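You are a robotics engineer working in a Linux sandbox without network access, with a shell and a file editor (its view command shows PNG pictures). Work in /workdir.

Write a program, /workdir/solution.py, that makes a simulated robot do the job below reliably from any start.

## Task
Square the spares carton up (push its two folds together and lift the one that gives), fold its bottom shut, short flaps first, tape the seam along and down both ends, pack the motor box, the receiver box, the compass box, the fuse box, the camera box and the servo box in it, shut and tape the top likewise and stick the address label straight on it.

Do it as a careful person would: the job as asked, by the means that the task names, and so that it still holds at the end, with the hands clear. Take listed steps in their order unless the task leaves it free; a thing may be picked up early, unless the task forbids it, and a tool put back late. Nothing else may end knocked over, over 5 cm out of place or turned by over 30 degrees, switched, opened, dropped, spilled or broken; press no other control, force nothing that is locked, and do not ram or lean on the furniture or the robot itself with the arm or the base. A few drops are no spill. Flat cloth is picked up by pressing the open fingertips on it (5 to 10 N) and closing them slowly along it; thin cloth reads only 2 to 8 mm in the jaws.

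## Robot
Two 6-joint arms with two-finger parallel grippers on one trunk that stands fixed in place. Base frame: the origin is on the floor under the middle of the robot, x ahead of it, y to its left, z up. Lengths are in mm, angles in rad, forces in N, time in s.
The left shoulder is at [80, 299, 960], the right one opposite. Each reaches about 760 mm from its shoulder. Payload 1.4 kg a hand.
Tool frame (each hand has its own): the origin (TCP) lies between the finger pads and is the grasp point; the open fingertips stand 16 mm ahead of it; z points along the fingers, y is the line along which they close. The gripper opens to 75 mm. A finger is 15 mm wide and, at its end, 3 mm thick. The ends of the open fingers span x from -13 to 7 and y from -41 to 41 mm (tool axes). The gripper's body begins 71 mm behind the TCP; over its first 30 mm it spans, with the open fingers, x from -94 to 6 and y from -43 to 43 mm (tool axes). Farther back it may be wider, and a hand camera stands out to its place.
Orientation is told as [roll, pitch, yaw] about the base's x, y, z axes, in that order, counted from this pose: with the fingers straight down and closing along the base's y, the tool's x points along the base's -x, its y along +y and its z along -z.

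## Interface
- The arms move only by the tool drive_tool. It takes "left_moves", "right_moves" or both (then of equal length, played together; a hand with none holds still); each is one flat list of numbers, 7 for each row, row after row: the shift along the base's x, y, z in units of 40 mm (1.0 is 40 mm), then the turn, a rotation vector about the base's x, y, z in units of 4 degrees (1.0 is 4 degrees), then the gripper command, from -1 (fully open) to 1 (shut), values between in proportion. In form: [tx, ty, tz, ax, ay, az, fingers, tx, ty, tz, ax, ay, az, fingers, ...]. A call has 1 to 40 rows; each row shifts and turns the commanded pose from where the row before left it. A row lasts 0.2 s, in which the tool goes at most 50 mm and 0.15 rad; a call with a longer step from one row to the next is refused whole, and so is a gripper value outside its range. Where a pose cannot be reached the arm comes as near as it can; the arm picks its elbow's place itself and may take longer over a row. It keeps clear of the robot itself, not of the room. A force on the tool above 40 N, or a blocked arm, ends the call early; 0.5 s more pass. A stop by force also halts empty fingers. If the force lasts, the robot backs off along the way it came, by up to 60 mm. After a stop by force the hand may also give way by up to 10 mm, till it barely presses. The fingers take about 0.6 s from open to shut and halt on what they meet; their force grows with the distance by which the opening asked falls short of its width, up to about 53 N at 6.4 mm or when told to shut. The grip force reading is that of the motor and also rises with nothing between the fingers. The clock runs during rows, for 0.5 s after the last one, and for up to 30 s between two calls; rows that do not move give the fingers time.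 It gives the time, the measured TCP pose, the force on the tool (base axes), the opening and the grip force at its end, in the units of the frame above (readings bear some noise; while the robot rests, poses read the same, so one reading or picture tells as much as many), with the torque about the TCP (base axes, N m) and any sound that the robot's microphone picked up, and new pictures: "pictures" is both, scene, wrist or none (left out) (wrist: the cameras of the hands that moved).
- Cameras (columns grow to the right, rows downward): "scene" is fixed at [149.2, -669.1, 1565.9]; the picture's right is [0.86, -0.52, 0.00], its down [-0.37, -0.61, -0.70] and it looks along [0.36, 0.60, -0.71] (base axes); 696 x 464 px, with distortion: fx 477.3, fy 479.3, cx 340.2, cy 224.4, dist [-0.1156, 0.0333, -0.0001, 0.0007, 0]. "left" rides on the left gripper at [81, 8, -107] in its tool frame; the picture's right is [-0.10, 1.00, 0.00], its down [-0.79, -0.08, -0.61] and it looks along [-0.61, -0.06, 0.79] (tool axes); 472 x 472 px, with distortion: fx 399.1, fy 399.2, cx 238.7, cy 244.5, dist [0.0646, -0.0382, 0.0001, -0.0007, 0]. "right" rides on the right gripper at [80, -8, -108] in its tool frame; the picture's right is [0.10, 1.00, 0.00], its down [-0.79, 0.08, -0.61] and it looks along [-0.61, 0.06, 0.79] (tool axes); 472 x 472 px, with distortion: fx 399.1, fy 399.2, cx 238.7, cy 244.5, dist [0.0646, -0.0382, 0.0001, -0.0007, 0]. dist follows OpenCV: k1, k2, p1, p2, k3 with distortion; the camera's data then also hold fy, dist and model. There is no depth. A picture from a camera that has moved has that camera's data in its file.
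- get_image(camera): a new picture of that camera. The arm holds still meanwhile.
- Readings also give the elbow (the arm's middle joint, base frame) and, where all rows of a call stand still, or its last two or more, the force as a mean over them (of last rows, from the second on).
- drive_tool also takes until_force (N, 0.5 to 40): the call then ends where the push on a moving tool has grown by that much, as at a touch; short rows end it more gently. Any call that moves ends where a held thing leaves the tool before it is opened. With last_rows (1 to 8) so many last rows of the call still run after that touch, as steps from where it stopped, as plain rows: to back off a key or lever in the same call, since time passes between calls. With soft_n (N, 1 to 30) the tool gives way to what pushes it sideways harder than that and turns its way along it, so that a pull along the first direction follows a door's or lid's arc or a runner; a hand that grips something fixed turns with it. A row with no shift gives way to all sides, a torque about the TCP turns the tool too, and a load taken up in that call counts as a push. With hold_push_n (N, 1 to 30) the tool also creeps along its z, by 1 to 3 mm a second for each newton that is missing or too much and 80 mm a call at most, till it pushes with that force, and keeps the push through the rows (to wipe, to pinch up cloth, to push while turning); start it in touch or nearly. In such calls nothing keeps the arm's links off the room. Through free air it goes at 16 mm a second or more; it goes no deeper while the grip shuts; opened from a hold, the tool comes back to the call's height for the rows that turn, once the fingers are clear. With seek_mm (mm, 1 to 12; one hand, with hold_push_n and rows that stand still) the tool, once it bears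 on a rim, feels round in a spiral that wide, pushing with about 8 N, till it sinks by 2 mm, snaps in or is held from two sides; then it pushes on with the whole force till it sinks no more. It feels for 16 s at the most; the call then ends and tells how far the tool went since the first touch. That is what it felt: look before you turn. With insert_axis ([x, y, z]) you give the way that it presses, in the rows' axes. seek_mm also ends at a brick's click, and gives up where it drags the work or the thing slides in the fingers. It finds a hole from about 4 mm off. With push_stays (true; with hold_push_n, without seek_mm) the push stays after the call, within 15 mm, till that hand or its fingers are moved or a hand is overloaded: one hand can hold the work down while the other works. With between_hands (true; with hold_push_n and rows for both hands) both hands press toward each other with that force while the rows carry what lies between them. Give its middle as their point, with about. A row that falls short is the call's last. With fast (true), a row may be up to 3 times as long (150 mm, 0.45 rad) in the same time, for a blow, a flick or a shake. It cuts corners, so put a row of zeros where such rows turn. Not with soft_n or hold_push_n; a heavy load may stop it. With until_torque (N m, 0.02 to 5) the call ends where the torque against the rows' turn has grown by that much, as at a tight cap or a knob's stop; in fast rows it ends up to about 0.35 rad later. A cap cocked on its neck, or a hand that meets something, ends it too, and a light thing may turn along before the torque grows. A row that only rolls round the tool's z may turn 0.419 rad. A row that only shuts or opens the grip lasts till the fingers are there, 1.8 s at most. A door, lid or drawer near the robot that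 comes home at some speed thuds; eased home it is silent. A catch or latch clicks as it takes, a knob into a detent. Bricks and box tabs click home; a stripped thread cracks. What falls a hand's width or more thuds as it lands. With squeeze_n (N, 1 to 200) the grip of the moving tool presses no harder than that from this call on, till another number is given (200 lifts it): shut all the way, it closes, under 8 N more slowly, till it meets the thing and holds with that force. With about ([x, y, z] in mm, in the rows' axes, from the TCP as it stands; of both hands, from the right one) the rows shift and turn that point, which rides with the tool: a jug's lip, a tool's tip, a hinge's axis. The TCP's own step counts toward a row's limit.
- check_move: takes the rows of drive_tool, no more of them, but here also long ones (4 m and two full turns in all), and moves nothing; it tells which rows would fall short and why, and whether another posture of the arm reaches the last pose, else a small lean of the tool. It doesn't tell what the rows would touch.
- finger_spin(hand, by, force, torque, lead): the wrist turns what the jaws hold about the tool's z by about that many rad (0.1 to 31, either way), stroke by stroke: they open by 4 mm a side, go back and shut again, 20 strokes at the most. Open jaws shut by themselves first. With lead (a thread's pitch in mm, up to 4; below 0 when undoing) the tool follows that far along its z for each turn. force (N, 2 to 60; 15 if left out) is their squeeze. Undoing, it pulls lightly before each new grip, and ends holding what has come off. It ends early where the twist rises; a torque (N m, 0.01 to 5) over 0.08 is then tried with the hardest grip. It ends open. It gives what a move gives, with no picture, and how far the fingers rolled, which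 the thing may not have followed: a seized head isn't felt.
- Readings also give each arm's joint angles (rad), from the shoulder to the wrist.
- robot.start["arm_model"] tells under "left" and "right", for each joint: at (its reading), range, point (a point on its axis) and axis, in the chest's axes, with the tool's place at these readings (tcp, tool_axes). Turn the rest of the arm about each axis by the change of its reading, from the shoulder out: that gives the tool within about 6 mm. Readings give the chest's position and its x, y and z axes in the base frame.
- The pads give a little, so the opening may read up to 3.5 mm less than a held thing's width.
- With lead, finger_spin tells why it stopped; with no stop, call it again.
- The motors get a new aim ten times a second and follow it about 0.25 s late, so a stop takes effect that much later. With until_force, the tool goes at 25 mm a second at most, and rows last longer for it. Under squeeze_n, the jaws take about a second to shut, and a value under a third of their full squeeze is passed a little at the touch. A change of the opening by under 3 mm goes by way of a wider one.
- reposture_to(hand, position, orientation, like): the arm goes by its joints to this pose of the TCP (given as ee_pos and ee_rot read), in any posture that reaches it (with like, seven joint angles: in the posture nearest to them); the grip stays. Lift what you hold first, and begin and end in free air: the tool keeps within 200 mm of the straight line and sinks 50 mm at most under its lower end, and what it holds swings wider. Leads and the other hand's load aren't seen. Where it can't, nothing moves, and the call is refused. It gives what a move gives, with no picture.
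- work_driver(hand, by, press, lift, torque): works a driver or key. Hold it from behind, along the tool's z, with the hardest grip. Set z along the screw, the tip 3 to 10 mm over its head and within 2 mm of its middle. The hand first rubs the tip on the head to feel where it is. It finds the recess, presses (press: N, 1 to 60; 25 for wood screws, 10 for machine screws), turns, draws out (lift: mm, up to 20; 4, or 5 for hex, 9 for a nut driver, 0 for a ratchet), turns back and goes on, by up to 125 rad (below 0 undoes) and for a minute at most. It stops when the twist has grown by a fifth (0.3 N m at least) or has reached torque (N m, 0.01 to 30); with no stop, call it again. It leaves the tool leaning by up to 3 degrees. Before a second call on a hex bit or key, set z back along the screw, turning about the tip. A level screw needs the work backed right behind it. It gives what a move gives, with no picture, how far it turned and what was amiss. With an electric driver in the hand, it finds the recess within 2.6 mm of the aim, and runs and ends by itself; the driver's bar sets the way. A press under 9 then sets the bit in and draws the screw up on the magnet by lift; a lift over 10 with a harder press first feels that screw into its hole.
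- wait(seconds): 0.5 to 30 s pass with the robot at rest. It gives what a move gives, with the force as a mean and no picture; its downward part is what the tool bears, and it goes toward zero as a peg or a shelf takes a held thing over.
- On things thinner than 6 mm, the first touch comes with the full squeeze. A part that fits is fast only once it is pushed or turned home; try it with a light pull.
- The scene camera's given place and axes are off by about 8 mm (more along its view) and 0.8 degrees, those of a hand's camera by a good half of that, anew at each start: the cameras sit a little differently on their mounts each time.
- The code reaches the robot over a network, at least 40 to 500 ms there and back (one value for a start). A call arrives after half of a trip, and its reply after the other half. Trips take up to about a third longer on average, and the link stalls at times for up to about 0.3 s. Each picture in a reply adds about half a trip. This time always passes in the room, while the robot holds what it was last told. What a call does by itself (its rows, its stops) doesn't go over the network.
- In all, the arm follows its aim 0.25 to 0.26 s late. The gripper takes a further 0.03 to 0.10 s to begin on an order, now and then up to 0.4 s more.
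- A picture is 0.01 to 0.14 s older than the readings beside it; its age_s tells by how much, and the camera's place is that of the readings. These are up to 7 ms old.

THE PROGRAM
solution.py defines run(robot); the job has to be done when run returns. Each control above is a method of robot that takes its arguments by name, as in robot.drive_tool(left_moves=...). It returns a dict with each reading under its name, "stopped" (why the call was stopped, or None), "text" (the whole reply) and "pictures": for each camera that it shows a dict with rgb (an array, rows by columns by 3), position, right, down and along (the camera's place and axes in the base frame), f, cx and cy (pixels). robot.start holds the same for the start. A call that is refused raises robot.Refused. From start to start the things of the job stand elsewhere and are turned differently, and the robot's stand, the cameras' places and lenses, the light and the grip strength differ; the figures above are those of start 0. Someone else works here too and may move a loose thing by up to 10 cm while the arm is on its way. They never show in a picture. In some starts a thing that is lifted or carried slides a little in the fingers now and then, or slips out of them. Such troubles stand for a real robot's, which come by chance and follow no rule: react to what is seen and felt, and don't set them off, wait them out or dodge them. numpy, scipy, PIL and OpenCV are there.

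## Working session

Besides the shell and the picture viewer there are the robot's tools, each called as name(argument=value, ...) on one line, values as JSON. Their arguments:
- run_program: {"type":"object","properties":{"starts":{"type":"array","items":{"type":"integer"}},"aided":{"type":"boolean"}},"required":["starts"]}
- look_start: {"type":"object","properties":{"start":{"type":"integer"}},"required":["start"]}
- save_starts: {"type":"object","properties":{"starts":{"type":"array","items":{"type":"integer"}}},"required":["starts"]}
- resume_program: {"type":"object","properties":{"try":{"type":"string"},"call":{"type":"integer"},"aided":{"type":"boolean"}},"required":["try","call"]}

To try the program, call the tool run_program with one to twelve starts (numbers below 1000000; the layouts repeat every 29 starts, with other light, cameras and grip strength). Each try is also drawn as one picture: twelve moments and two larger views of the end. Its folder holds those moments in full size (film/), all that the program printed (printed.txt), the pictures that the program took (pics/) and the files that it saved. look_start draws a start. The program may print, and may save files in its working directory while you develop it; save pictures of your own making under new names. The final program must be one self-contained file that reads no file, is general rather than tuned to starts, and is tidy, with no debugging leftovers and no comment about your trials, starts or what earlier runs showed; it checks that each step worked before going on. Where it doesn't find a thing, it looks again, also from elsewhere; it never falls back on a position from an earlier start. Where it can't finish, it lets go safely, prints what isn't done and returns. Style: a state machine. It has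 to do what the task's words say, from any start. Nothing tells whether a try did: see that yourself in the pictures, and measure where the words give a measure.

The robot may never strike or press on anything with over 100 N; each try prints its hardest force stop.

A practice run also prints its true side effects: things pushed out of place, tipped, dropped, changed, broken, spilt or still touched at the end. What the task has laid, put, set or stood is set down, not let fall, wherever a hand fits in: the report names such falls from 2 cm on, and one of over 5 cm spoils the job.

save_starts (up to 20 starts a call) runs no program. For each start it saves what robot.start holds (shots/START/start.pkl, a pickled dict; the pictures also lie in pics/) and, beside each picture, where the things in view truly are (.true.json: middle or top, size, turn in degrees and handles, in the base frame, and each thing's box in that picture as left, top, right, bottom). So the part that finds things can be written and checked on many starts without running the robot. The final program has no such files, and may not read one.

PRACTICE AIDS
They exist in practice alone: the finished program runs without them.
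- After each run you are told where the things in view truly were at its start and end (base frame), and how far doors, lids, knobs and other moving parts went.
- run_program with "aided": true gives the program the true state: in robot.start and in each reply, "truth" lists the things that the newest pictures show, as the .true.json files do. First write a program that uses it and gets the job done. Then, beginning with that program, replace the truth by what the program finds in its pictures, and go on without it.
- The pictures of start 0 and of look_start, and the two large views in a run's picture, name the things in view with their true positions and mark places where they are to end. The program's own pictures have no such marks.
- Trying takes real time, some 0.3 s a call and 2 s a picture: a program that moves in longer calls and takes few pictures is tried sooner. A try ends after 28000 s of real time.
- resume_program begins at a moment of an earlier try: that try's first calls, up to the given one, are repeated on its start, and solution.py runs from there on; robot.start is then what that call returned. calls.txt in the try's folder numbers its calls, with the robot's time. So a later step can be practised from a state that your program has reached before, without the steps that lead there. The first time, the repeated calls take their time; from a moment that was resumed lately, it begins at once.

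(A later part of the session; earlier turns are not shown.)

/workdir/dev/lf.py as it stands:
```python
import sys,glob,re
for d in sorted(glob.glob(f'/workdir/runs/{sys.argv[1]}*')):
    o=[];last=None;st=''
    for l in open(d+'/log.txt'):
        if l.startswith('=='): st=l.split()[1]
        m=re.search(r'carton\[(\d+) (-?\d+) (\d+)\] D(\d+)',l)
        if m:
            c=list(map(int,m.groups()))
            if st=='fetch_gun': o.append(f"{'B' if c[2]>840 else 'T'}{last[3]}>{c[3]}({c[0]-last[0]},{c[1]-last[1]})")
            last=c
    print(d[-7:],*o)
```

run_program(starts=[87,89,90,92,97,109,94,101,107,113], aided=true)

```text
start 87: the program ran to its end; ended at 946 s after 549 calls; force stops 0; side effects: none; picture: runs/059_start87/film.png
truly, at the start (base frame, mm): spares carton middle [465.0, 122.0, 742.0], turned -81.0 degrees; motor box middle [559.0, 411.0, 759.0], turned -7.0 degrees; spares carton inside top [421.0, 115.0, 823.0], turned -81.0 degrees; receiver box middle [473.0, 306.0, 752.0], turned -152.0 degrees; compass box middle [708.0, 99.0, 754.0], turned 151.0 degrees; fuse box middle [570.0, 327.0, 753.0], turned 9.0 degrees; camera box middle [689.0, 471.0, 758.0], turned 60.0 degrees; servo box middle [639.0, 235.0, 754.0], turned -5.0 degrees; address label middle [529.0, -457.0, 815.0], turned -121.0 degrees; spares carton back bottom flap middle [401.0, -51.0, 751.0], turned to 0.0 degrees (shut 90.0, open 0.0); spares carton front bottom flap middle [375.0, 107.0, 742.0], turned to 0.0 degrees (shut 90.0, open 0.0); spares carton right bottom flap middle [410.0, -80.0, 745.0], turned to -0.0 degrees (shut 90.0, open 0.0); spares carton left bottom flap middle [374.0, 137.0, 748.0], turned to 0.0 degrees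 (shut 90.0, open 0.0); spares carton back wall middle [491.0, -36.0, 751.0], turned to 178.0 degrees (shut 90.0, open 0.0); spares carton left wall middle [460.0, 151.0, 748.0], turned to 2.0 degrees (shut 90.0, open 0.0); spares carton back top flap middle [582.0, -21.0, 751.0], turned to 0.0 degrees (shut 90.0, open 0.0)
truly, at the end (base frame, mm): spares carton middle [503.0, 85.0, 792.0], turned -58.0 degrees; motor box middle [406.0, 26.0, 791.0], turned 33.0 degrees; spares carton inside top [433.0, 42.0, 748.0], turned -58.0 degrees; receiver box middle [395.0, 49.0, 759.0], turned -58.0 degrees; compass box middle [475.0, 26.0, 761.0], turned -151.0 degrees; fuse box middle [422.0, -3.0, 760.0], turned -58.0 degrees; camera box middle [458.0, 56.0, 793.0], turned 121.0 degrees; servo box middle [446.0, 76.0, 761.0], turned 121.0 degrees; address label middle [529.0, -457.0, 815.0], turned -121.0 degrees; spares carton left top flap middle [357.0, 163.0, 861.0], turned to -57.0 degrees (shut 90.0, open 0.0); spares carton back top flap middle [368.0, -6.0, 884.0], turned to 1.0 degrees (shut 90.0, open 0.0); spares carton left wall middle [376.0, 135.0, 792.0], turned to 87.6 degrees (shut 90.0, open 0.0); spares carton front top flap middle [502.0, 85.0, 884.0], turned to 0.8 degrees (shut 90.0, open 0.0); spares carton back wall middle [367.0, -6.0, 792.0], turned to 92.4 degrees (shut 90.0, open 0.0); spares carton left bottom flap middle [399.0, 101.0, 746.0], turned to 89.9 degrees (shut 90.0, open 0.0); red tape gun middle [405.0, -439.0, 769.0], turned 60.0 degrees
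truly, parts that move: spares carton back bottom flap turns from 90 (shut) to 0 (open) degrees: 0 at the start, 0 to 90.4 on the way, 90.1 at the end; spares carton front bottom flap turns from 90 (shut) to 0 (open) degrees: 0 at the start, 0 to 90.4 on the way, 90.2 at the end; spares carton right bottom flap turns from 90 (shut) to 0 (open) degrees: -0 at the start, -0 to 172 on the way, 89.9 at the end; spares carton left bottom flap turns from 90 (shut) to 0 (open) degrees: 0 at the start, 0 to 172 on the way, 89.9 at the end; spares carton back wall turns from 90 (shut) to 0 (open) degrees: 178 at the start, 45 to 178 on the way, 92.4 at the end; spares carton left wall turns from 90 (shut) to 0 (open) degrees: 2 at the start, 2 to 135 on the way, 87.6 at the end; spares carton back top flap turns from 90 (shut) to 0 (open) degrees: 0 at the start, 0 to 1 on the way, 1 at the end; spares carton left top flap turns from 90 (shut) to 0 (open) degrees: 0 at the start, -111.6 to 0 on the way, -57 at the end
pack: the motor box does not show in its place
pack: the motor is not to be seen
pack: the motor is not to be seen
pack: the motor is not to be seen

start 89: the program ran to its end; ended at 1122 s after 653 calls; force stops 0; side effects: none; picture: runs/059_start89/film.png
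truly, at the start (base frame, mm): spares carton middle [505.0, 74.0, 742.0], turned -84.0 degrees; motor box middle [395.0, 270.0, 759.0], turned 100.0 degrees; spares carton inside top [461.0, 70.0, 823.0], turned -84.0 degrees; receiver box middle [543.0, 374.0, 752.0], turned -1.0 degrees; compass box middle [474.0, 282.0, 754.0], turned 163.0 degrees; fuse box middle [568.0, 254.0, 753.0], turned 117.0 degrees; camera box middle [663.0, 248.0, 758.0], turned -13.0 degrees; servo box middle [673.0, 369.0, 754.0], turned 74.0 degrees; address label middle [626.0, -447.0, 815.0], turned -93.0 degrees; spares carton back bottom flap middle [431.0, -94.0, 751.0], turned to 0.0 degrees (shut 90.0, open 0.0); spares carton front bottom flap middle [414.0, 65.0, 742.0], turned to 0.0 degrees (shut 90.0, open 0.0); spares carton left bottom flap middle [415.0, 95.0, 748.0], turned to 0.0 degrees (shut 90.0, open 0.0); spares carton right bottom flap middle [438.0, -124.0, 745.0], turned to -0.0 degrees (shut 90.0, open 0.0); spares carton back wall middle [522.0, -85.0, 751.0], turned to 178.0 degrees (shut 90.0, open 0.0); spares carton left wall middle [502.0, 104.0, 748.0], turned to 2.0 degrees (shut 90.0, open 0.0); red tape gun middle [502.0, -271.0, 769.0], turned 10.0 degrees
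truly, at the end (base frame, mm): spares carton middle [537.0, 27.0, 792.0], turned -95.0 degrees; address label middle [425.0, 9.0, 845.0], turned -3.0 degrees; red tape gun middle [504.0, -271.0, 769.0], turned 10.0 degrees; spares carton right wall middle [447.0, -80.0, 792.0], turned to 88.3 degrees (shut 90.0, open 0.0); spares carton back top flap middle [414.0, 33.0, 843.0], turned to 90.3 degrees (shut 90.0, open 0.0); spares carton right top flap middle [449.0, -39.0, 836.0], turned to 93.9 degrees (shut 90.0, open 0.0); spares carton back wall middle [374.0, 36.0, 792.0], turned to 91.7 degrees (shut 90.0, open 0.0); label feeder middle [651.0, -449.0, 777.0], turned -93.0 degrees
truly, parts that move: spares carton back bottom flap turns from 90 (shut) to 0 (open) degrees: 0 at the start, -1.1 to 90.5 on the way, 90 at the end; spares carton front bottom flap turns from 90 (shut) to 0 (open) degrees: 0 at the start, -1.5 to 90.5 on the way, 90 at the end; spares carton left bottom flap turns from 90 (shut) to 0 (open) degrees: 0 at the start, 0 to 172 on the way, 89.8 at the end; spares carton right bottom flap turns from 90 (shut) to 0 (open) degrees: -0 at the start, -0 to 172 on the way, 89.7 at the end; spares carton back wall turns from 90 (shut) to 0 (open) degrees: 178 at the start, 45 to 178 on the way, 91.7 at the end; spares carton left wall turns from 90 (shut) to 0 (open) degrees: 2 at the start, 2 to 135 on the way, 88.3 at the end; spares carton left top flap turns from 90 (shut) to 0 (open) degrees: 0 at the start, -112 to 172 on the way, 94.6 at the end; spares carton front top flap turns from 90 (shut) to 0 (open) degrees: 0 at the start, -2 to 90.5 on the way, 90.4 at the end

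start 90: the program ran to its end; ended at 1229 s after 678 calls; force stops 0; side effects: none; picture: runs/059_start90/film.png
truly, at the start (base frame, mm): spares carton middle [400.0, 88.0, 742.0], turned -118.0 degrees; motor box middle [319.0, 294.0, 759.0], turned 159.0 degrees; spares carton inside top [360.0, 109.0, 823.0], turned -118.0 degrees; receiver box middle [482.0, 379.0, 752.0], turned -132.0 degrees; compass box middle [305.0, 372.0, 754.0], turned 175.0 degrees; fuse box middle [567.0, 317.0, 753.0], turned 10.0 degrees; camera box middle [324.0, 502.0, 758.0], turned -67.0 degrees; servo box middle [565.0, 213.0, 754.0], turned 94.0 degrees; address label middle [446.0, -441.0, 815.0], turned -119.0 degrees; spares carton back bottom flap middle [244.0, -11.0, 751.0], turned to 0.0 degrees (shut 90.0, open 0.0); spares carton back wall middle [325.0, -53.0, 751.0], turned to 178.0 degrees (shut 90.0, open 0.0); spares carton front bottom flap middle [319.0, 131.0, 742.0], turned to 0.0 degrees (shut 90.0, open 0.0); spares carton back top flap middle [406.0, -96.0, 751.0], turned to 0.0 degrees (shut 90.0, open 0.0); spares carton left bottom flap middle [336.0, 156.0, 748.0], turned to 0.0 degrees (shut 90.0, open 0.0); spares carton left wall middle [414.0, 115.0, 748.0], turned to 2.0 degrees (shut 90.0, open 0.0); spares carton front top flap middle [481.0, 46.0, 742.0], turned to 0.0 degrees (shut 90.0, open 0.0)
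truly, at the end (base frame, mm): spares carton middle [528.0, 59.0, 792.0], turned -73.0 degrees; address label middle [434.0, -1.0, 845.0], turned 18.0 degrees; label feeder middle [468.0, -454.0, 777.0], turned -119.0 degrees; red tape gun middle [402.0, -272.0, 769.0], turned 10.0 degrees; spares carton left wall middle [418.0, 139.0, 792.0], turned to 87.7 degrees (shut 90.0, open 0.0); spares carton back top flap middle [412.0, 17.0, 843.0], turned to 90.2 degrees (shut 90.0, open 0.0); spares carton front top flap middle [489.0, 47.0, 843.0], turned to 90.3 degrees (shut 90.0, open 0.0); spares carton right wall middle [483.0, -75.0, 792.0], turned to 87.7 degrees (shut 90.0, open 0.0); spares carton right top flap middle [470.0, -37.0, 837.0], turned to 93.7 degrees (shut 90.0, open 0.0)
truly, parts that move: spares carton back bottom flap turns from 90 (shut) to 0 (open) degrees: 0 at the start, 0 to 90.4 on the way, 90 at the end; spares carton back wall turns from 90 (shut) to 0 (open) degrees: 178 at the start, 45 to 178 on the way, 92.3 at the end; spares carton front bottom flap turns from 90 (shut) to 0 (open) degrees: 0 at the start, 0 to 90.5 on the way, 90 at the end; spares carton back top flap turns from 90 (shut) to 0 (open) degrees: 0 at the start, 0 to 90.4 on the way, 90.2 at the end; spares carton left bottom flap turns from 90 (shut) to 0 (open) degrees: 0 at the start, 0 to 172 on the way, 89.7 at the end; spares carton left wall turns from 90 (shut) to 0 (open) degrees: 2 at the start, 2 to 135 on the way, 87.7 at the end; spares carton front top flap turns from 90 (shut) to 0 (open) degrees: 0 at the start, 0 to 90.4 on the way, 90.3 at the end; spares carton left top flap turns from 90 (shut) to 0 (open) degrees: 0 at the start, -113.9 to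 172 on the way, 94.2 at the end
pack: no room to grip the servo
return_gun: a move ended early: stopped in row 8 (right hand): the held thing left the tool; the commanded pose is now the measured one
return_gun: a move ended early: stopped in row 9 (right hand): the held thing left the tool; the commanded pose is now the measured one

start 92: the program ran to its end; ended at 1062 s after 607 calls; force stops 0; side effects: none; picture: runs/059_start92/film.png
truly, at the start (base frame, mm): spares carton middle [508.0, 184.0, 742.0], turned -69.0 degrees; motor box middle [440.0, 417.0, 759.0], turned 20.0 degrees; spares carton inside top [466.0, 168.0, 823.0], turned -69.0 degrees; receiver box middle [357.0, 441.0, 752.0], turned 153.0 degrees; compass box middle [430.0, 595.0, 754.0], turned 177.0 degrees; fuse box middle [688.0, 295.0, 753.0], turned -27.0 degrees; camera box middle [558.0, 428.0, 758.0], turned 86.0 degrees; servo box middle [659.0, 418.0, 754.0], turned 55.0 degrees; address label middle [649.0, -413.0, 815.0], turned -73.0 degrees; spares carton back bottom flap middle [479.0, 2.0, 751.0], turned to 0.0 degrees (shut 90.0, open 0.0); spares carton front bottom flap middle [422.0, 151.0, 742.0], turned to 0.0 degrees (shut 90.0, open 0.0); spares carton right bottom flap middle [494.0, -25.0, 745.0], turned to -0.0 degrees (shut 90.0, open 0.0); spares carton left bottom flap middle [415.0, 181.0, 748.0], turned to 0.0 degrees (shut 90.0, open 0.0); spares carton back wall middle [565.0, 34.0, 751.0], turned to 178.0 degrees (shut 90.0, open 0.0); spares carton right wall middle [576.0, 6.0, 745.0], turned to 2.0 degrees (shut 90.0, open 0.0); spares carton left wall middle [497.0, 212.0, 748.0], turned to 2.0 degrees (shut 90.0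, open 0.0)
truly, at the end (base frame, mm): spares carton middle [528.0, 22.0, 792.0], turned -94.0 degrees; address label middle [416.0, 3.0, 845.0], turned -5.0 degrees; red tape gun middle [501.0, -220.0, 769.0], turned 10.0 degrees; spares carton right wall middle [438.0, -86.0, 792.0], turned to 87.7 degrees (shut 90.0, open 0.0); spares carton back top flap middle [405.0, 26.0, 843.0], turned to 90.2 degrees (shut 90.0, open 0.0); spares carton right top flap middle [439.0, -45.0, 837.0], turned to 93.2 degrees (shut 90.0, open 0.0); spares carton back wall middle [365.0, 29.0, 792.0], turned to 92.3 degrees (shut 90.0, open 0.0)
truly, parts that move: spares carton back bottom flap turns from 90 (shut) to 0 (open) degrees: 0 at the start, -1.5 to 90.4 on the way, 90 at the end; spares carton front bottom flap turns from 90 (shut) to 0 (open) degrees: 0 at the start, -1.5 to 90.4 on the way, 90 at the end; spares carton right bottom flap turns from 90 (shut) to 0 (open) degrees: -0 at the start, -0 to 172 on the way, 89.7 at the end; spares carton left bottom flap turns from 90 (shut) to 0 (open) degrees: 0 at the start, 0 to 172 on the way, 89.8 at the end; spares carton back wall turns from 90 (shut) to 0 (open) degrees: 178 at the start, 45 to 178 on the way, 92.3 at the end; spares carton right wall turns from 90 (shut) to 0 (open) degrees: 2 at the start, 2 to 135 on the way, 87.7 at the end; spares carton left wall turns from 90 (shut) to 0 (open) degrees: 2 at the start, 2 to 135 on the way, 87.7 at the end; spares carton left top flap turns from 90 (shut) to 0 (open) degrees: 0 at the start, -112.8 to 172 on the way, 93.7 at the end

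start 97: the program ran to its end; ended at 1297 s after 611 calls; force stops 0; side effects: none; picture: runs/059_start97/film.png
truly, at the start (base frame, mm): spares carton middle [454.0, 188.0, 742.0], turned -99.0 degrees; motor box middle [496.0, 417.0, 759.0], turned 139.0 degrees; spares carton inside top [410.0, 194.0, 823.0], turned -99.0 degrees; receiver box middle [373.0, 515.0, 752.0], turned -72.0 degrees; compass box middle [631.0, 140.0, 754.0], turned 4.0 degrees; fuse box middle [616.0, 417.0, 753.0], turned -108.0 degrees; camera box middle [294.0, 386.0, 758.0], turned 146.0 degrees; servo box middle [489.0, 516.0, 754.0], turned 79.0 degrees; address label middle [543.0, -393.0, 815.0], turned -88.0 degrees; spares carton back bottom flap middle [339.0, 43.0, 751.0], turned to 0.0 degrees (shut 90.0, open 0.0); spares carton left bottom flap middle [372.0, 230.0, 748.0], turned to 0.0 degrees (shut 90.0, open 0.0); spares carton front bottom flap middle [363.0, 201.0, 742.0], turned to 0.0 degrees (shut 90.0, open 0.0); spares carton back wall middle [430.0, 29.0, 751.0], turned to 178.0 degrees (shut 90.0, open 0.0); spares carton left wall middle [458.0, 217.0, 748.0], turned to 2.0 degrees (shut 90.0, open 0.0); spares carton back top flap middle [520.0, 16.0, 751.0], turned to 0.0 degrees (shut 90.0, open 0.0); spares carton left top flap middle [545.0, 204.0, 748.0], turned to 0.0 degrees (shut 90.0, open 0.0)
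truly, at the end (base frame, mm): spares carton middle [533.0, 21.0, 792.0], turned -103.0 degrees; address label middle [417.0, 19.0, 845.0], turned -13.0 degrees; red tape gun middle [450.0, -220.0, 769.0], turned 10.0 degrees; label feeder middle [569.0, -392.0, 777.0], turned -88.0 degrees; spares carton left wall middle [478.0, 145.0, 792.0], turned to 87.7 degrees (shut 90.0, open 0.0); spares carton back top flap middle [412.0, 42.0, 843.0], turned to 90.2 degrees (shut 90.0, open 0.0); spares carton back wall middle [373.0, 51.0, 792.0], turned to 92.3 degrees (shut 90.0, open 0.0); spares carton right wall middle [428.0, -73.0, 792.0], turned to 87.7 degrees (shut 90.0, open 0.0); spares carton right top flap middle [436.0, -33.0, 835.0], turned to 95.7 degrees (shut 90.0, open 0.0)
truly, parts that move: spares carton back bottom flap turns from 90 (shut) to 0 (open) degrees: 0 at the start, 0 to 90.4 on the way, 90 at the end; spares carton left bottom flap turns from 90 (shut) to 0 (open) degrees: 0 at the start, 0 to 172 on the way, 89.8 at the end; spares carton front bottom flap turns from 90 (shut) to 0 (open) degrees: 0 at the start, 0 to 90.4 on the way, 90 at the end; spares carton back wall turns from 90 (shut) to 0 (open) degrees: 178 at the start, 45 to 178 on the way, 92.3 at the end; spares carton left wall turns from 90 (shut) to 0 (open) degrees: 2 at the start, 2 to 135 on the way, 87.7 at the end; spares carton back top flap turns from 90 (shut) to 0 (open) degrees: 0 at the start, 0 to 90.4 on the way, 90.2 at the end; spares carton left top flap turns from 90 (shut) to 0 (open) degrees: 0 at the start, -114.5 to 172 on the way, 95 at the end; spares carton front top flap turns from 90 (shut) to 0 (open) degrees: 0 at the start, 0 to 90.4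 on the way, 90.3 at the end
pack: a move ended early: stopped in row 5 (left hand): the held thing left the tool; the commanded pose is now the measured one
Not done: the label is not seen to lie straight on the carton.

start 109: the program ran to its end; ended at 1075 s after 613 calls; force stops 0; side effects: none; picture: runs/059_start109/film.png
truly, at the start (base frame, mm): spares carton middle [323.0, 189.0, 742.0], turned -79.0 degrees; motor box middle [319.0, 367.0, 759.0], turned 13.0 degrees; spares carton inside top [280.0, 181.0, 823.0], turned -79.0 degrees; receiver box middle [254.0, 496.0, 752.0], turned 79.0 degrees; compass box middle [613.0, 325.0, 754.0], turned 81.0 degrees; fuse box middle [413.0, 471.0, 753.0], turned -145.0 degrees; camera box middle [241.0, 409.0, 758.0], turned 155.0 degrees; servo box middle [522.0, 135.0, 754.0], turned -132.0 degrees; spares carton back bottom flap middle [265.0, 15.0, 751.0], turned to 0.0 degrees (shut 90.0, open 0.0); spares carton back wall middle [355.0, 33.0, 751.0], turned to 178.0 degrees (shut 90.0, open 0.0); spares carton front bottom flap middle [234.0, 172.0, 742.0], turned to 0.0 degrees (shut 90.0, open 0.0); spares carton left wall middle [317.0, 219.0, 748.0], turned to 2.0 degrees (shut 90.0, open 0.0); spares carton left top flap middle [403.0, 236.0, 748.0], turned to 0.0 degrees (shut 90.0, open 0.0); spares carton back top flap middle [444.0, 50.0, 751.0], turned to 0.0 degrees (shut 90.0, open 0.0); spares carton left bottom flap middle [232.0, 202.0, 748.0], turned to 0.0 degrees (shut 90.0, open 0.0); spares carton front top flap middle [413.0, 207.0, 742.0], turned to 0.0 degrees (shut 90.0, open 0.0)
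truly, at the end (base frame, mm): spares carton middle [535.0, 42.0, 792.0], turned -85.0 degrees; address label middle [427.0, 5.0, 845.0], turned 3.0 degrees; label feeder middle [379.0, -420.0, 777.0], turned -81.0 degrees; red tape gun middle [398.0, -221.0, 769.0], turned 9.0 degrees; spares carton left wall middle [444.0, 143.0, 792.0], turned to 87.7 degrees (shut 90.0, open 0.0); spares carton left top flap middle [449.0, 103.0, 836.0], turned to 94.1 degrees (shut 90.0, open 0.0); spares carton right wall middle [463.0, -80.0, 792.0], turned to 87.7 degrees (shut 90.0, open 0.0); spares carton back top flap middle [413.0, 25.0, 843.0], turned to 90.2 degrees (shut 90.0, open 0.0); spares carton right top flap middle [458.0, -39.0, 837.0], turned to 93.2 degrees (shut 90.0, open 0.0); spares carton back wall middle [372.0, 21.0, 792.0], turned to 92.3 degrees (shut 90.0, open 0.0); spares carton front top flap middle [494.0, 38.0, 843.0], turned to 90.3 degrees (shut 90.0, open 0.0)
truly, parts that move: spares carton back bottom flap turns from 90 (shut) to 0 (open) degrees: 0 at the start, 0 to 90.4 on the way, 90 at the end; spares carton back wall turns from 90 (shut) to 0 (open) degrees: 178 at the start, 45 to 178 on the way, 92.3 at the end; spares carton front bottom flap turns from 90 (shut) to 0 (open) degrees: 0 at the start, 0 to 90.4 on the way, 90 at the end; spares carton left wall turns from 90 (shut) to 0 (open) degrees: 2 at the start, 2 to 135 on the way, 87.7 at the end; spares carton left top flap turns from 90 (shut) to 0 (open) degrees: 0 at the start, -112.1 to 172 on the way, 94.1 at the end; spares carton back top flap turns from 90 (shut) to 0 (open) degrees: 0 at the start, 0 to 90.4 on the way, 90.2 at the end; spares carton left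 bottom flap turns from 90 (shut) to 0 (open) degrees: 0 at the start, 0 to 172 on the way, 89.8 at the end; spares carton front top flap turns from 90 (shut) to 0 (open) degrees: 0 at the start, 0 to 90.4 on the way, 90.3 at the end

start 94: the program ran to its end; ended at 1278 s after 678 calls; force stops 0; side effects: none; picture: runs/059_start94/film.png
truly, at the start (base frame, mm): spares carton middle [299.0, 133.0, 742.0], turned -73.0 degrees; motor box middle [476.0, 552.0, 759.0], turned -139.0 degrees; spares carton inside top [257.0, 121.0, 823.0], turned -73.0 degrees; receiver box middle [349.0, 452.0, 752.0], turned 129.0 degrees; compass box middle [554.0, 183.0, 754.0], turned 64.0 degrees; fuse box middle [513.0, 315.0, 753.0], turned -93.0 degrees; camera box middle [559.0, -8.0, 758.0], turned -17.0 degrees; servo box middle [374.0, 373.0, 754.0], turned -8.0 degrees; spares carton back bottom flap middle [258.0, -46.0, 751.0], turned to 0.0 degrees (shut 90.0, open 0.0); spares carton back wall middle [345.0, -20.0, 751.0], turned to 178.0 degrees (shut 90.0, open 0.0); spares carton front bottom flap middle [212.0, 107.0, 742.0], turned to 0.0 degrees (shut 90.0, open 0.0); spares carton back top flap middle [433.0, 6.0, 751.0], turned to 0.0 degrees (shut 90.0, open 0.0); spares carton left bottom flap middle [207.0, 137.0, 748.0], turned to 0.0 degrees (shut 90.0, open 0.0); spares carton left wall middle [291.0, 162.0, 748.0], turned to 2.0 degrees (shut 90.0, open 0.0); spares carton left top flap middle [375.0, 187.0, 748.0], turned to 0.0 degrees (shut 90.0, open 0.0); spares carton front top flap middle [387.0, 160.0, 742.0], turned to 0.0 degrees (shut 90.0, open 0.0)
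truly, at the end (base frame, mm): spares carton middle [535.0, 26.0, 792.0], turned -98.0 degrees; address label middle [418.0, 17.0, 845.0], turned -7.0 degrees; label feeder middle [499.0, -403.0, 777.0], turned -61.0 degrees; red tape gun middle [405.0, -221.0, 769.0], turned 10.0 degrees; spares carton left wall middle [470.0, 146.0, 792.0], turned to 87.7 degrees (shut 90.0, open 0.0); spares carton left top flap middle [466.0, 105.0, 836.0], turned to 94.3 degrees (shut 90.0, open 0.0); spares carton back top flap middle [413.0, 38.0, 843.0], turned to 90.2 degrees (shut 90.0, open 0.0); spares carton right wall middle [438.0, -76.0, 792.0], turned to 87.7 degrees (shut 90.0, open 0.0); spares carton back wall middle [373.0, 44.0, 792.0], turned to 92.3 degrees (shut 90.0, open 0.0); spares carton right top flap middle [442.0, -35.0, 837.0], turned to 93.5 degrees (shut 90.0, open 0.0)
truly, parts that move: spares carton back bottom flap turns from 90 (shut) to 0 (open) degrees: 0 at the start, 0 to 90.4 on the way, 90 at the end; spares carton back wall turns from 90 (shut) to 0 (open) degrees: 178 at the start, 45 to 178 on the way, 92.3 at the end; spares carton front bottom flap turns from 90 (shut) to 0 (open) degrees: 0 at the start, 0 to 90.5 on the way, 90.2 at the end; spares carton back top flap turns from 90 (shut) to 0 (open) degrees: 0 at the start, 0 to 90.4 on the way, 90.2 at the end; spares carton left bottom flap turns from 90 (shut) to 0 (open) degrees: 0 at the start, 0 to 172 on the way, 89.8 at the end; spares carton left wall turns from 90 (shut) to 0 (open) degrees: 2 at the start, 2 to 135 on the way, 87.7 at the end; spares carton left top flap turns from 90 (shut) to 0 (open) degrees: 0 at the start, -114.6 to 172 on the way, 94.3 at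 the end; spares carton front top flap turns from 90 (shut) to 0 (open) degrees: 0 at the start, -3.2 to 90.4 on the way, 90.3 at the end
tape_seam: the tape has torn

start 101: the program ran to its end; ended at 1096 s after 636 calls; force stops 0; side effects: none; picture: runs/059_start101/film.png
truly, at the start (base frame, mm): spares carton middle [388.0, 82.0, 742.0], turned -100.0 degrees; motor box middle [289.0, 247.0, 759.0], turned 22.0 degrees; spares carton inside top [344.0, 89.0, 823.0], turned -100.0 degrees; receiver box middle [377.0, 482.0, 752.0], turned 98.0 degrees; compass box middle [436.0, 308.0, 754.0], turned -144.0 degrees; fuse box middle [344.0, 348.0, 753.0], turned 164.0 degrees; camera box middle [574.0, 257.0, 758.0], turned -140.0 degrees; servo box middle [486.0, 475.0, 754.0], turned -32.0 degrees; address label middle [432.0, -447.0, 815.0], turned -88.0 degrees; spares carton back bottom flap middle [271.0, -60.0, 751.0], turned to 0.0 degrees (shut 90.0, open 0.0); spares carton front bottom flap middle [298.0, 97.0, 742.0], turned to 0.0 degrees (shut 90.0, open 0.0); spares carton back wall middle [361.0, -76.0, 751.0], turned to 178.0 degrees (shut 90.0, open 0.0); spares carton left bottom flap middle [307.0, 126.0, 748.0], turned to 0.0 degrees (shut 90.0, open 0.0); spares carton right wall middle [356.0, -106.0, 745.0], turned to 2.0 degrees (shut 90.0, open 0.0); spares carton left wall middle [393.0, 112.0, 748.0], turned to 2.0 degrees (shut 90.0, open 0.0); spares carton back top flap middle [451.0, -91.0, 751.0], turned to 0.0 degrees (shut 90.0, open 0.0)
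truly, at the end (base frame, mm): spares carton middle [523.0, 14.0, 792.0], turned -104.0 degrees; address label middle [407.0, 13.0, 845.0], turned -14.0 degrees; label feeder middle [458.0, -446.0, 777.0], turned -88.0 degrees; red tape gun middle [400.0, -273.0, 769.0], turned 9.0 degrees; spares carton left wall middle [470.0, 139.0, 792.0], turned to 87.6 degrees (shut 90.0, open 0.0); spares carton left top flap middle [462.0, 100.0, 836.0], turned to 94.1 degrees (shut 90.0, open 0.0); spares carton right wall middle [416.0, -78.0, 792.0], turned to 87.6 degrees (shut 90.0, open 0.0); spares carton back top flap middle [403.0, 38.0, 843.0], turned to 90.2 degrees (shut 90.0, open 0.0); spares carton back wall middle [363.0, 48.0, 792.0], turned to 92.4 degrees (shut 90.0, open 0.0); spares carton right top flap middle [424.0, -38.0, 836.0], turned to 94.3 degrees (shut 90.0, open 0.0)
truly, parts that move: spares carton back bottom flap turns from 90 (shut) to 0 (open) degrees: 0 at the start, -1.4 to 90.3 on the way, 90 at the end; spares carton front bottom flap turns from 90 (shut) to 0 (open) degrees: 0 at the start, -1.7 to 90.4 on the way, 90 at the end; spares carton back wall turns from 90 (shut) to 0 (open) degrees: 178 at the start, 45 to 178 on the way, 92.4 at the end; spares carton left bottom flap turns from 90 (shut) to 0 (open) degrees: 0 at the start, 0 to 171.2 on the way, 89.7 at the end; spares carton right wall turns from 90 (shut) to 0 (open) degrees: 2 at the start, 2 to 135 on the way, 87.6 at the end; spares carton left wall turns from 90 (shut) to 0 (open) degrees: 2 at the start, 2 to 135 on the way, 87.6 at the end; spares carton back top flap turns from 90 (shut) to 0 (open) degrees: 0 at the start, 0 to 90.4 on the way, 90.2 at the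 end; spares carton left top flap turns from 90 (shut) to 0 (open) degrees: 0 at the start, -111.5 to 172 on the way, 94.1 at the end
clear_boxes: the compass is not squarely in the jaws

start 107: the program ran to its end; ended at 1065 s after 610 calls; force stops 0; side effects: none; picture: runs/059_start107/film.png
truly, at the start (base frame, mm): spares carton middle [391.0, 176.0, 742.0], turned -4.0 degrees; motor box middle [483.0, 443.0, 759.0], turned 49.0 degrees; spares carton inside top [388.0, 131.0, 823.0], turned -4.0 degrees; receiver box middle [607.0, 395.0, 752.0], turned 154.0 degrees; compass box middle [408.0, 381.0, 754.0], turned -85.0 degrees; fuse box middle [315.0, 425.0, 753.0], turned -24.0 degrees; camera box middle [537.0, 561.0, 758.0], turned 162.0 degrees; servo box middle [316.0, 528.0, 754.0], turned 179.0 degrees; address label middle [424.0, -408.0, 815.0], turned -113.0 degrees; spares carton left bottom flap middle [356.0, 91.0, 748.0], turned to 0.0 degrees (shut 90.0, open 0.0); spares carton front bottom flap middle [385.0, 85.0, 742.0], turned to 0.0 degrees (shut 90.0, open 0.0); spares carton left top flap middle [367.0, 265.0, 748.0], turned to 0.0 degrees (shut 90.0, open 0.0); spares carton left wall middle [361.0, 178.0, 748.0], turned to 2.0 degrees (shut 90.0, open 0.0); spares carton front top flap middle [397.0, 267.0, 742.0], turned to 0.0 degrees (shut 90.0, open 0.0); spares carton back top flap middle [557.0, 257.0, 751.0], turned to 0.0 degrees (shut 90.0, open 0.0); spares carton back bottom flap middle [545.0, 74.0, 751.0], turned to 0.0 degrees (shut 90.0, open 0.0)
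truly, at the end (base frame, mm): spares carton middle [524.0, 35.0, 792.0], turned -89.0 degrees; address label middle [411.0, 6.0, 845.0], turned 1.0 degrees; label feeder middle [448.0, -419.0, 777.0], turned -113.0 degrees; red tape gun middle [452.0, -219.0, 769.0], turned 10.0 degrees; spares carton left top flap middle [442.0, 101.0, 836.0], turned to 93.9 degrees (shut 90.0, open 0.0); spares carton right wall middle [443.0, -82.0, 792.0], turned to 87.7 degrees (shut 90.0, open 0.0); spares carton back top flap middle [401.0, 26.0, 843.0], turned to 90.2 degrees (shut 90.0, open 0.0); spares carton right top flap middle [441.0, -41.0, 836.0], turned to 94.6 degrees (shut 90.0, open 0.0); spares carton back wall middle [360.0, 26.0, 792.0], turned to 92.3 degrees (shut 90.0, open 0.0)
truly, parts that move: spares carton left bottom flap turns from 90 (shut) to 0 (open) degrees: 0 at the start, 0 to 172 on the way, 89.7 at the end; spares carton front bottom flap turns from 90 (shut) to 0 (open) degrees: 0 at the start, 0 to 90.4 on the way, 90.2 at the end; spares carton left top flap turns from 90 (shut) to 0 (open) degrees: 0 at the start, -114.7 to 172 on the way, 93.9 at the end; spares carton left wall turns from 90 (shut) to 0 (open) degrees: 2 at the start, 2 to 135 on the way, 87.7 at the end; spares carton front top flap turns from 90 (shut) to 0 (open) degrees: 0 at the start, -1.5 to 90.4 on the way, 90.3 at the end; spares carton back top flap turns from 90 (shut) to 0 (open) degrees: 0 at the start, 0 to 90.4 on the way, 90.2 at the end; spares carton back bottom flap turns from 90 (shut) to 0 (open) degrees: 0 at the start, 0 to 90.4 on the way, 90 at the end; spares carton back wall turns from 90 (shut) to 0 (open) degrees: 178 at the start, 45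 to 178 on the way, 92.3 at the end
Not done: the label is not seen to lie straight on the carton.

start 113: the program ran to its end; ended at 1367 s after 676 calls; force stops 0; side effects: none; picture: runs/059_start113/film.png
truly, at the start (base frame, mm): spares carton middle [493.0, 65.0, 742.0], turned -84.0 degrees; motor box middle [559.0, 250.0, 759.0], turned 99.0 degrees; spares carton inside top [449.0, 60.0, 823.0], turned -84.0 degrees; receiver box middle [495.0, 455.0, 752.0], turned -120.0 degrees; compass box middle [391.0, 389.0, 754.0], turned -139.0 degrees; fuse box middle [685.0, 299.0, 753.0], turned -138.0 degrees; camera box middle [744.0, 430.0, 758.0], turned 113.0 degrees; servo box middle [586.0, 412.0, 754.0], turned 1.0 degrees; address label middle [669.0, -464.0, 815.0], turned -87.0 degrees; spares carton back bottom flap middle [420.0, -104.0, 751.0], turned to 0.0 degrees (shut 90.0, open 0.0); spares carton right bottom flap middle [427.0, -133.0, 745.0], turned to -0.0 degrees (shut 90.0, open 0.0); spares carton front bottom flap middle [403.0, 55.0, 742.0], turned to 0.0 degrees (shut 90.0, open 0.0); spares carton left bottom flap middle [403.0, 85.0, 748.0], turned to 0.0 degrees (shut 90.0, open 0.0); spares carton back wall middle [510.0, -94.0, 751.0], turned to 178.0 degrees (shut 90.0, open 0.0); spares carton right wall middle [514.0, -124.0, 745.0], turned to 2.0 degrees (shut 90.0, open 0.0); spares carton left wall middle [490.0, 95.0, 748.0], turned to 2.0 degrees (shut 90.0, open 0.0)
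truly, at the end (base frame, mm): spares carton middle [548.0, 25.0, 792.0], turned -96.0 degrees; address label middle [433.0, 8.0, 845.0], turned -5.0 degrees; spares carton left top flap middle [476.0, 102.0, 836.0], turned to 95.0 degrees (shut 90.0, open 0.0); red tape gun middle [555.0, -271.0, 769.0], turned 10.0 degrees; spares carton right wall middle [453.0, -80.0, 792.0], turned to 87.6 degrees (shut 90.0, open 0.0); spares carton back top flap middle [425.0, 33.0, 843.0], turned to 90.2 degrees (shut 90.0, open 0.0); spares carton back wall middle [385.0, 37.0, 792.0], turned to 92.4 degrees (shut 90.0, open 0.0); spares carton right top flap middle [457.0, -40.0, 835.0], turned to 95.5 degrees (shut 90.0, open 0.0)
truly, parts that move: spares carton back bottom flap turns from 90 (shut) to 0 (open) degrees: 0 at the start, 0 to 90.4 on the way, 90 at the end; spares carton right bottom flap turns from 90 (shut) to 0 (open) degrees: -0 at the start, -0 to 172 on the way, 89.7 at the end; spares carton front bottom flap turns from 90 (shut) to 0 (open) degrees: 0 at the start, -1.5 to 90.4 on the way, 90 at the end; spares carton left bottom flap turns from 90 (shut) to 0 (open) degrees: 0 at the start, 0 to 172 on the way, 89.7 at the end; spares carton back wall turns from 90 (shut) to 0 (open) degrees: 178 at the start, 45 to 178 on the way, 92.4 at the end; spares carton right wall turns from 90 (shut) to 0 (open) degrees: 2 at the start, 2 to 135 on the way, 87.6 at the end; spares carton left wall turns from 90 (shut) to 0 (open) degrees: 2 at the start, 2 to 135 on the way, 87.6 at the end; spares carton left top flap turns from 90 (shut) to 0 (open) degrees: 0 at the start, -113.4 to 172 on the way, 95 at the end
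pack: the fuse is not squarely in the jaws
pack: no room to grip the fuse
```

```bash
cd /workdir && cp -r src src_059 && dev/sm 059 | cut -c1-900; python3 dev/lf.py 059; grep -h "showing" runs/059*/log.txt | awk '{a[$2]=a[$2]" "$3} END{for(k in a) print k,a[k]}'; grep -n "BOXES = " -A4 src/b_things.py
```

```text
--- 059_start101:  survey #0 park_gun #31 clear_boxes #50#65 !! TROUBLE the compass is not squarely in the jaws clear_boxes #84  see[86] NONE compass[352 265 754] y-145 sup0.07/58 clear_boxes #104#119 centre_carton #120#131 open_carton #137 square_carton #146#161  see[163, 165, 166] NONE carton[439 64 824] D88 sh87 fl[0 0 0 0 nan 0 0 0] sup0.86/212 stand_carton #172#182 fold_short_flaps #188 fold_long_flaps #201 fetch_gun #231 tape_seam #243 stow_gun #264 lay_carton #274  see[276, 278, 279] NONE carton[426 -17 871] D135 sh92 fl[nan nan nan 0 90 90 90 92] sup0.84/214 lay_carton #294 stand_carton #300#310 spread_flaps #316 pack #323#352#376#400#424#448#472 fold_short_flaps #473 fold_long_flaps #490 fetch_gun #520 tape_seam #532 stow_gun #555 turn_for_label #565 return_gun #585 peel_label #604 stick_label #615 retire #631 end #636
--- 059_start107:  survey #0 park_gun #31 clear_boxes #50 centre_carton #51#62#73 open_carton #79 square_carton #88#103  see[105, 107, 108] NONE carton[447 54 824] D90 sh87 fl[0 0 0 0 nan 0 0 0] sup0.84/216 stand_carton #114#124 fold_short_flaps #130 fold_long_flaps #143 fetch_gun #172 tape_seam #184 stow_gun #209 lay_carton #219#234  see[236, 238, 239] NONE carton[453 29 823] D122 sh88 fl[90 93 90 93 0 0 1 0] sup0.83/204 stand_carton #245#255 spread_flaps #261 pack #268#296#319#341#357#379#395#419#443 fold_short_flaps #444 fold_long_flaps #461 fetch_gun #491 tape_seam #503 stow_gun #527 turn_for_label #537 return_gun #556 peel_label #575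  see[577, 578] NONE feeder[428 -408 815] y-23 sup0.64/215 stick_label #590 retire #605  see[607, 608] NONE label[416 6 845] y91 sup1.00/9 end #610
--- 059_start109:  survey #0 park_gun #31 clear_boxes #50#67 centre_carton #68#79 open_carton #85 square_carton #94#109 stand_carton #115#125 fold_short_flaps #131 fold_long_flaps #144 fetch_gun #174 tape_seam #186 stow_gun #210 lay_carton #220#235 stand_carton #241#251 spread_flaps #257 pack #264#285#309#333#357#381#397#421#445 fold_short_flaps #446 fold_long_flaps #464 fetch_gun #494 tape_seam #506 stow_gun #528 turn_for_label #538 return_gun #558  see[559, 560] NONE gun[561 -447 769] y39 sup1.00/5 peel_label #580 stick_label #592 retire #608 end #613
--- 059_start113:  survey #0 park_gun #31 clear_boxes #50#65#80 centre_carton #81#92 open_carton #98 square_carton #107#122 stand_carton #128#138 fold_short_flaps #144 fold_long_flaps #157 fetch_gun #187 tape_seam #199 stow_gun #222 lay_carton #232#247 stand_carton #253#263 spread_flaps #269 pack #276#305#321#343 !! TROUBLE the fuse is not squarely in the jaws pack #362 !! TROUBLE no room to grip the fuse pack #382#403#427#451#467#491#514 fold_short_flaps #515 fold_long_flaps #532 fetch_gun #562 tape_seam #574 stow_gun #595 turn_for_label #605 return_gun #625 peel_label #644 stick_label #655 retire #671 end #676
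--- 059_start87:  survey #0 park_gun #31 clear_boxes #50#65#80#95 centre_carton #96#107 open_carton #113 square_carton #122#137  see[139, 141, 142] NONE carton[442 65 824] D93 sh87 fl[0 0 0 0 nan nan 0 0] sup0.83/252 stand_carton #148#158 fold_short_flaps #164 fold_long_flaps #177 fetch_gun #207 tape_seam #219 stow_gun #241 lay_carton #251  see[253, 255, 256] NONE carton[428 -19 871] D139 sh92 fl[nan nan nan 0 90 96 90 95] sup0.81/260 lay_carton #271 stand_carton #277#287 spread_flaps #293 pack #300#327#351#375#399#415#439 !! TROUBLE the motor box does not show in its place pack #473  see[481, 482] NONE motor[409 24 791] y33 sup0.39/31  see[484, 481, 485] NONE motor[409 24 791] y33 sup0.00/2  see[487, 484, 488] NONE motor[409 24 791] y33 sup0.00/5  see[490, 487, 491] NONE motor[409 24 791] y33 sup0.00/29 !! TROUBLE the motor is not to be seen pack #501  see[509, 510] NONE motor[409 24 79
--- 059_start89:  survey #0 park_gun #31 clear_boxes #50#65#80#95#110 centre_carton #111#122 open_carton #128 square_carton #137#152  see[154, 156, 157] NONE carton[441 59 824] D94 sh87 fl[0 0 0 0 nan 0 0 0] sup0.85/271 stand_carton #163#172 fold_short_flaps #178 fold_long_flaps #191 fetch_gun #220 tape_seam #232 stow_gun #255 lay_carton #265#280 stand_carton #286#296 spread_flaps #302 pack #309#338#354#378#402#418#440#464#488 fold_short_flaps #489 fold_long_flaps #506 fetch_gun #536 tape_seam #548 stow_gun #570 turn_for_label #580 return_gun #600 peel_label #619 stick_label #632 retire #648 end #653
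--- 059_start90:  survey #0 park_gun #31 clear_boxes #50#65  see[67] NONE servo[566 215 754] y94 sup0.45/60 clear_boxes #85 centre_carton #86#97 open_carton #103 square_carton #112#127 stand_carton #133#143 fold_short_flaps #149 fold_long_flaps #162 fetch_gun #192 tape_seam #204 stow_gun #226 lay_carton #236#251  see[253, 255, 256] NONE carton[459 27 823] D123 sh88 fl[90 93 90 93 0 0 nan 0] sup0.82/201 stand_carton #262#272  see[274, 276, 277] NONE carton[434 38 792] D120 sh88 fl[90 90 90 nan 0 0 1 0] sup0.84/185 spread_flaps #283 pack #290#319 !! TROUBLE no room to grip the servo pack #334#355#379#403#427#451#473 fold_short_flaps #474 fold_long_flaps #492 fetch_gun #521 tape_seam #533 stow_gun #556 turn_for_label #566 return_gun #586  see[587, 588] NONE gun[258 -443 769] y54 sup0.97/39 !! TROUBLE stopped in row 8 (right hand): the held thing left the tool return_gun #605 !! TROUBLE stop
--- 059_start92:  survey #0 park_gun #31 clear_boxes #50#65 centre_carton #66#77 open_carton #83 square_carton #92#107 stand_carton #113#123 fold_short_flaps #129 fold_long_flaps #156 fetch_gun #186 tape_seam #198 stow_gun #221 lay_carton #231#246 stand_carton #252#262 spread_flaps #268 pack #275#304#320#342#366#390#414#438 fold_short_flaps #439 fold_long_flaps #457 fetch_gun #487 tape_seam #499 stow_gun #521 turn_for_label #531 return_gun #551  see[552, 553] NONE gun[417 -466 769] y31 sup0.50/40 peel_label #573 stick_label #586 retire #602 end #607
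--- 059_start94:  survey #0 park_gun #31 clear_boxes #50#65#80 centre_carton #81#92 open_carton #98 square_carton #107#122  see[124, 126, 127] NONE carton[449 66 824] D88 sh87 fl[nan 0 0 0 nan nan 0 0] sup0.85/203 stand_carton #133#142 fold_short_flaps #148 fold_long_flaps #161 fetch_gun #191 tape_seam #204 !! TROUBLE the tape has torn retrieve_gun #243 fold_long_flaps #246 fetch_gun #275 tape_seam #287 stow_gun #309 lay_carton #319#334 stand_carton #340#350 spread_flaps #356 pack #363#392#415#439#462#486#510 fold_short_flaps #511 fold_long_flaps #529 fetch_gun #559 tape_seam #571 stow_gun #594 turn_for_label #604 return_gun #624  see[625, 626] NONE gun[298 -509 769] y14 sup0.94/16 peel_label #646 stick_label #657 retire #673 end #678
--- 059_start97:  survey #0 park_gun #31 clear_boxes #50#65 centre_carton #66#77 open_carton #83 square_carton #92#107 stand_carton #113#123 fold_short_flaps #129 fold_long_flaps #142 fetch_gun #172 tape_seam #184 stow_gun #207 lay_carton #217#232 stand_carton #238#248 spread_flaps #254 pack #261#290#312#328#352#374 !! TROUBLE stopped in row 5 (left hand): the held thing left the tool pack #391#420#444 fold_short_flaps #445 fold_long_flaps #463 fetch_gun #493 tape_seam #505 stow_gun #526 turn_for_label #536 return_gun #556  see[557, 558] NONE gun[327 -448 769] y57 sup1.00/6 peel_label #578 stick_label #590 retire #606 end #611
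tart101 B133>135(-11,7) T131>134(-13,3)
tart107 B133>137(-10,8) T131>134(-8,5)
tart109 B135>136(-9,10) T131>136(-12,3)
tart113 B133>136(-10,7) T131>137(-5,12)
start87 B134>139(-10,8)
start89 B135>137(-9,13) T132>135(-14,8)
start90 B134>137(-11,10) T131>134(-9,5)
start92 B135>137(-11,9) T132>135(-11,6)
start94 B134>135(-10,7) B134>134(5,0) T131>134(-10,7)
start97 B134>134(-17,1) T132>135(-10,6)
camera  0.56 0.55 0.71 0.71 0.76 0.64 0.66 0.54 0.46 0.58
servo  0.61 0.65 0.49 0.63 0.50 0.61 0.61 0.51 0.63 0.67
motor  0.63 0.55 0.75 0.77 -0.09 -0.10 0.78 0.79 0.39 0.57 0.49
compass  0.51 0.40 0.54 0.39 0.42 0.32 0.43 0.34 0.44 0.46
receiver  0.68 0.67 0.60 0.69 0.61 0.62 0.58 0.58 0.56 0.60
fuse  0.30 0.46 0.53 0.36 0.55 0.38 0.52 0.67 0.33 0.30
9:BOXES = {'motor': ((46, 46, 38), 'orange'), 'receiver': ((58, 38, 24), 'purple'), 'compass': ((50, 50, 28), 'yellow'),
10-         'fuse': ((56, 36, 26), 'red'), 'camera': ((56, 44, 36), 'blue'), 'servo': ((60, 48, 28), 'green')}
11-SHAPES = {name: [block((0, 0, size[2] / 2), size, tint)] for name, (size, tint) in BOXES.items()}
12-SHAPES['gun'] = [block((-229, 33, 1), (130, 22, 32.5), 'red', (6, 6, 6)), block((-104, 59, 25.5), (71, 71, 1), 'red', (35.5, 35.5, 0)),
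13-                 block((-104, 59, 0), (106, 106, 50), 'tape', (53, 53, 0)), block((0, 0, 0), (24.6, 24.6, 48), 'tape', (12.3, 12.3, 0)),
```

```bash
cd /workdir && for s in 89 90 92 97 109 94 101 107 113; do tail -n 4 runs/059_start$s/log.txt | grep see | cut -c1-150; done; grep -n "def showing" -B1 -A22 src/c_sight.py; tail -n 32 runs/059_start87/log.txt | cut -c1-170
```

```text
 see[650, 651] label[424 6 845] y87 d[0 -1 0]+0 sup1.00/46
 see[671, 672] label[436 1 845] y108 d[0 0 0]+0 sup1.00/77
 see[604, 605] label[413 6 845] y85 d[1 -1 0]-0 sup1.00/26
 see[608, 609] label[420 19 845] y77 d[1 -2 0]-0 sup1.00/47
 see[610, 611] label[422 2 845] y92 d[1 -2 0]-0 sup1.00/57
 see[675, 676] label[413 16 846] y83 d[1 -1 1]+0 sup1.00/64
 see[633, 634] label[414 10 846] y76 d[2 1 1]+0 sup1.00/66
 see[607, 608] NONE label[416 6 845] y91 sup1.00/9
 see[673, 674] label[419 7 846] y85 d[1 0 1]-0 sup1.00/30
221-
222:    def showing(self, thing, view):
223-        """How well a thing's colours show at its place in a picture, up to 1."""
224-        return np.mean([sample(view.evidence(tint), view.pixels(points)).mean() for tint, points in self.probes(thing).items()])
225-
226-    def align(self, side, views, things):
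227-        """A first guess at an arm's joint errors: those with which known things fall on their colours in its pictures."""
228-        maps = [(view, view.evidence(tint), points) for thing in things for tint, points in self.probes(thing).items() for view in views]
229-        mount = MOUNTS[side][0] + MOUNTS[side][1] @ self.errors[side][:3]
230-
231-        def score(guesses):
232-            total = -0.03 * ((guesses / CHAIN_DOUBT) ** 2).sum(1)
233-            poses = {view: Chain(side, SAG + guesses).tool(view.joints) for view in views}
234-            for view, seen, points in maps:
235-                places, axes = poses[view]
236-                local = (points - (places + axes @ mount)[:, None]) @ (axes @ MOUNTS[side][1])
237-                pixels = local[..., :2] / np.maximum(local[..., 2:], 10) * view.focal + view.centre
238-                total += cv2.remap(seen, np.float32(pixels), None, cv2.INTER_LINEAR).sum(1) / 30
239-            return total
240-
241-        self.errors[side][6:] = self.best_of(score, self.random.normal(size=(2000, 11)) * CHAIN_DOUBT, CHAIN_DOUBT / 2)
242-
243-    def fit(self, views, wanted, others=(), reaches=(12, 8, 5, 3, 3), calibrate=False):
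244-        """Fits outlines to edges. `wanted` pairs each thing with the doubt in each of its ways to vary."""
  #468 R[282 -291 973] e[2 -1 2] F[0 0 1] w75 lt=-57 rt=-61 th=88 
  #469 R[281 -290 970] e[0 0 0] F[0 0 0] w75 lt=-57 rt=-61 th=88 
  #470 L[370 33 979] e[0 -1 0] F[0 0 0] w75 lt=-57 rt=-61 th=88 
== pack #473 t=831
 see[475, 477, 478] carton[438 38 793] D121 sh87 fl[86 90 90 90 1 -61 1 -58] d[0 0 0]+0 true sh88 fl[90 90 90 . 1 -61 1 -57] sup0.92/254
 see[481, 482] NONE motor[409 24 791] y33 sup0.39/31
 see[484, 481, 485] NONE motor[409 24 791] y33 sup0.00/2
 see[487, 484, 488] NONE motor[409 24 791] y33 sup0.00/5
 see[490, 487, 491] NONE motor[409 24 791] y33 sup0.00/29
!! TROUBLE the motor is not to be seen
  #495 L[231 4 940] e[0 0 0] F[-1 1 0] w75 R[276 -291 958] e[-2 -1 0] F[0 0 1] w75 lt=-57 rt=-61 th=88 
  #496 R[276 -292 968] e[0 0 0] F[0 0 0] w75 lt=-57 rt=-61 th=88 
  #497 L[232 3 949] e[1 -1 -1] F[-1 0 0] w75 lt=-57 rt=-61 th=88 
  #498 L[232 3 950] e[0 -1 0] F[0 -1 0] w75 lt=-57 rt=-61 th=88 
== pack #501 t=871
 see[503, 505, 506] carton[438 37 792] D121 sh87 fl[86 90 90 90 1 -60 1 -58] d[0 0 0]-0 true sh88 fl[90 90 90 . 1 -61 1 -57] sup0.87/270
 see[509, 510] NONE motor[409 24 791] y33 sup0.00/0
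 see[512, 509, 513] NONE motor[409 24 791] y33 sup0.44/54
 see[515, 512, 516] NONE motor[409 24 791] y33 sup0.00/0
 see[518, 515, 519] NONE motor[409 24 791] y33 sup0.00/0
!! TROUBLE the motor is not to be seen
  #523 L[351 117 996] e[0 0 0] F[0 1 0] w75 R[279 -291 959] e[0 0 -1] F[1 0 1] w75 lt=-57 th=88 
  #524 R[279 -292 970] e[0 -1 1] F[0 1 -1] w75 lt=-57 th=88 
  #525 L[351 117 1007] e[0 0 1] F[0 -1 -1] w75 lt=-57 th=88 
== pack #528 t=911
 see[530, 532, 533] carton[438 37 792] D121 sh87 fl[86 90 90 90 0 -60 1 -58] d[0 0 0]-0 true sh88 fl[90 90 90 . 1 -61 1 -57] sup0.92/264
 see[536, 537] NONE motor[409 24 791] y33 sup0.48/27
 see[539, 536, 540] NONE motor[409 24 791] y33 sup0.00/2
 see[542, 539, 543] NONE motor[409 24 791] y33 sup0.00/6
 see[545, 542, 546] NONE motor[409 24 791] y33 sup0.00/0
!! TROUBLE the motor is not to be seen
== end #549 t=944
```

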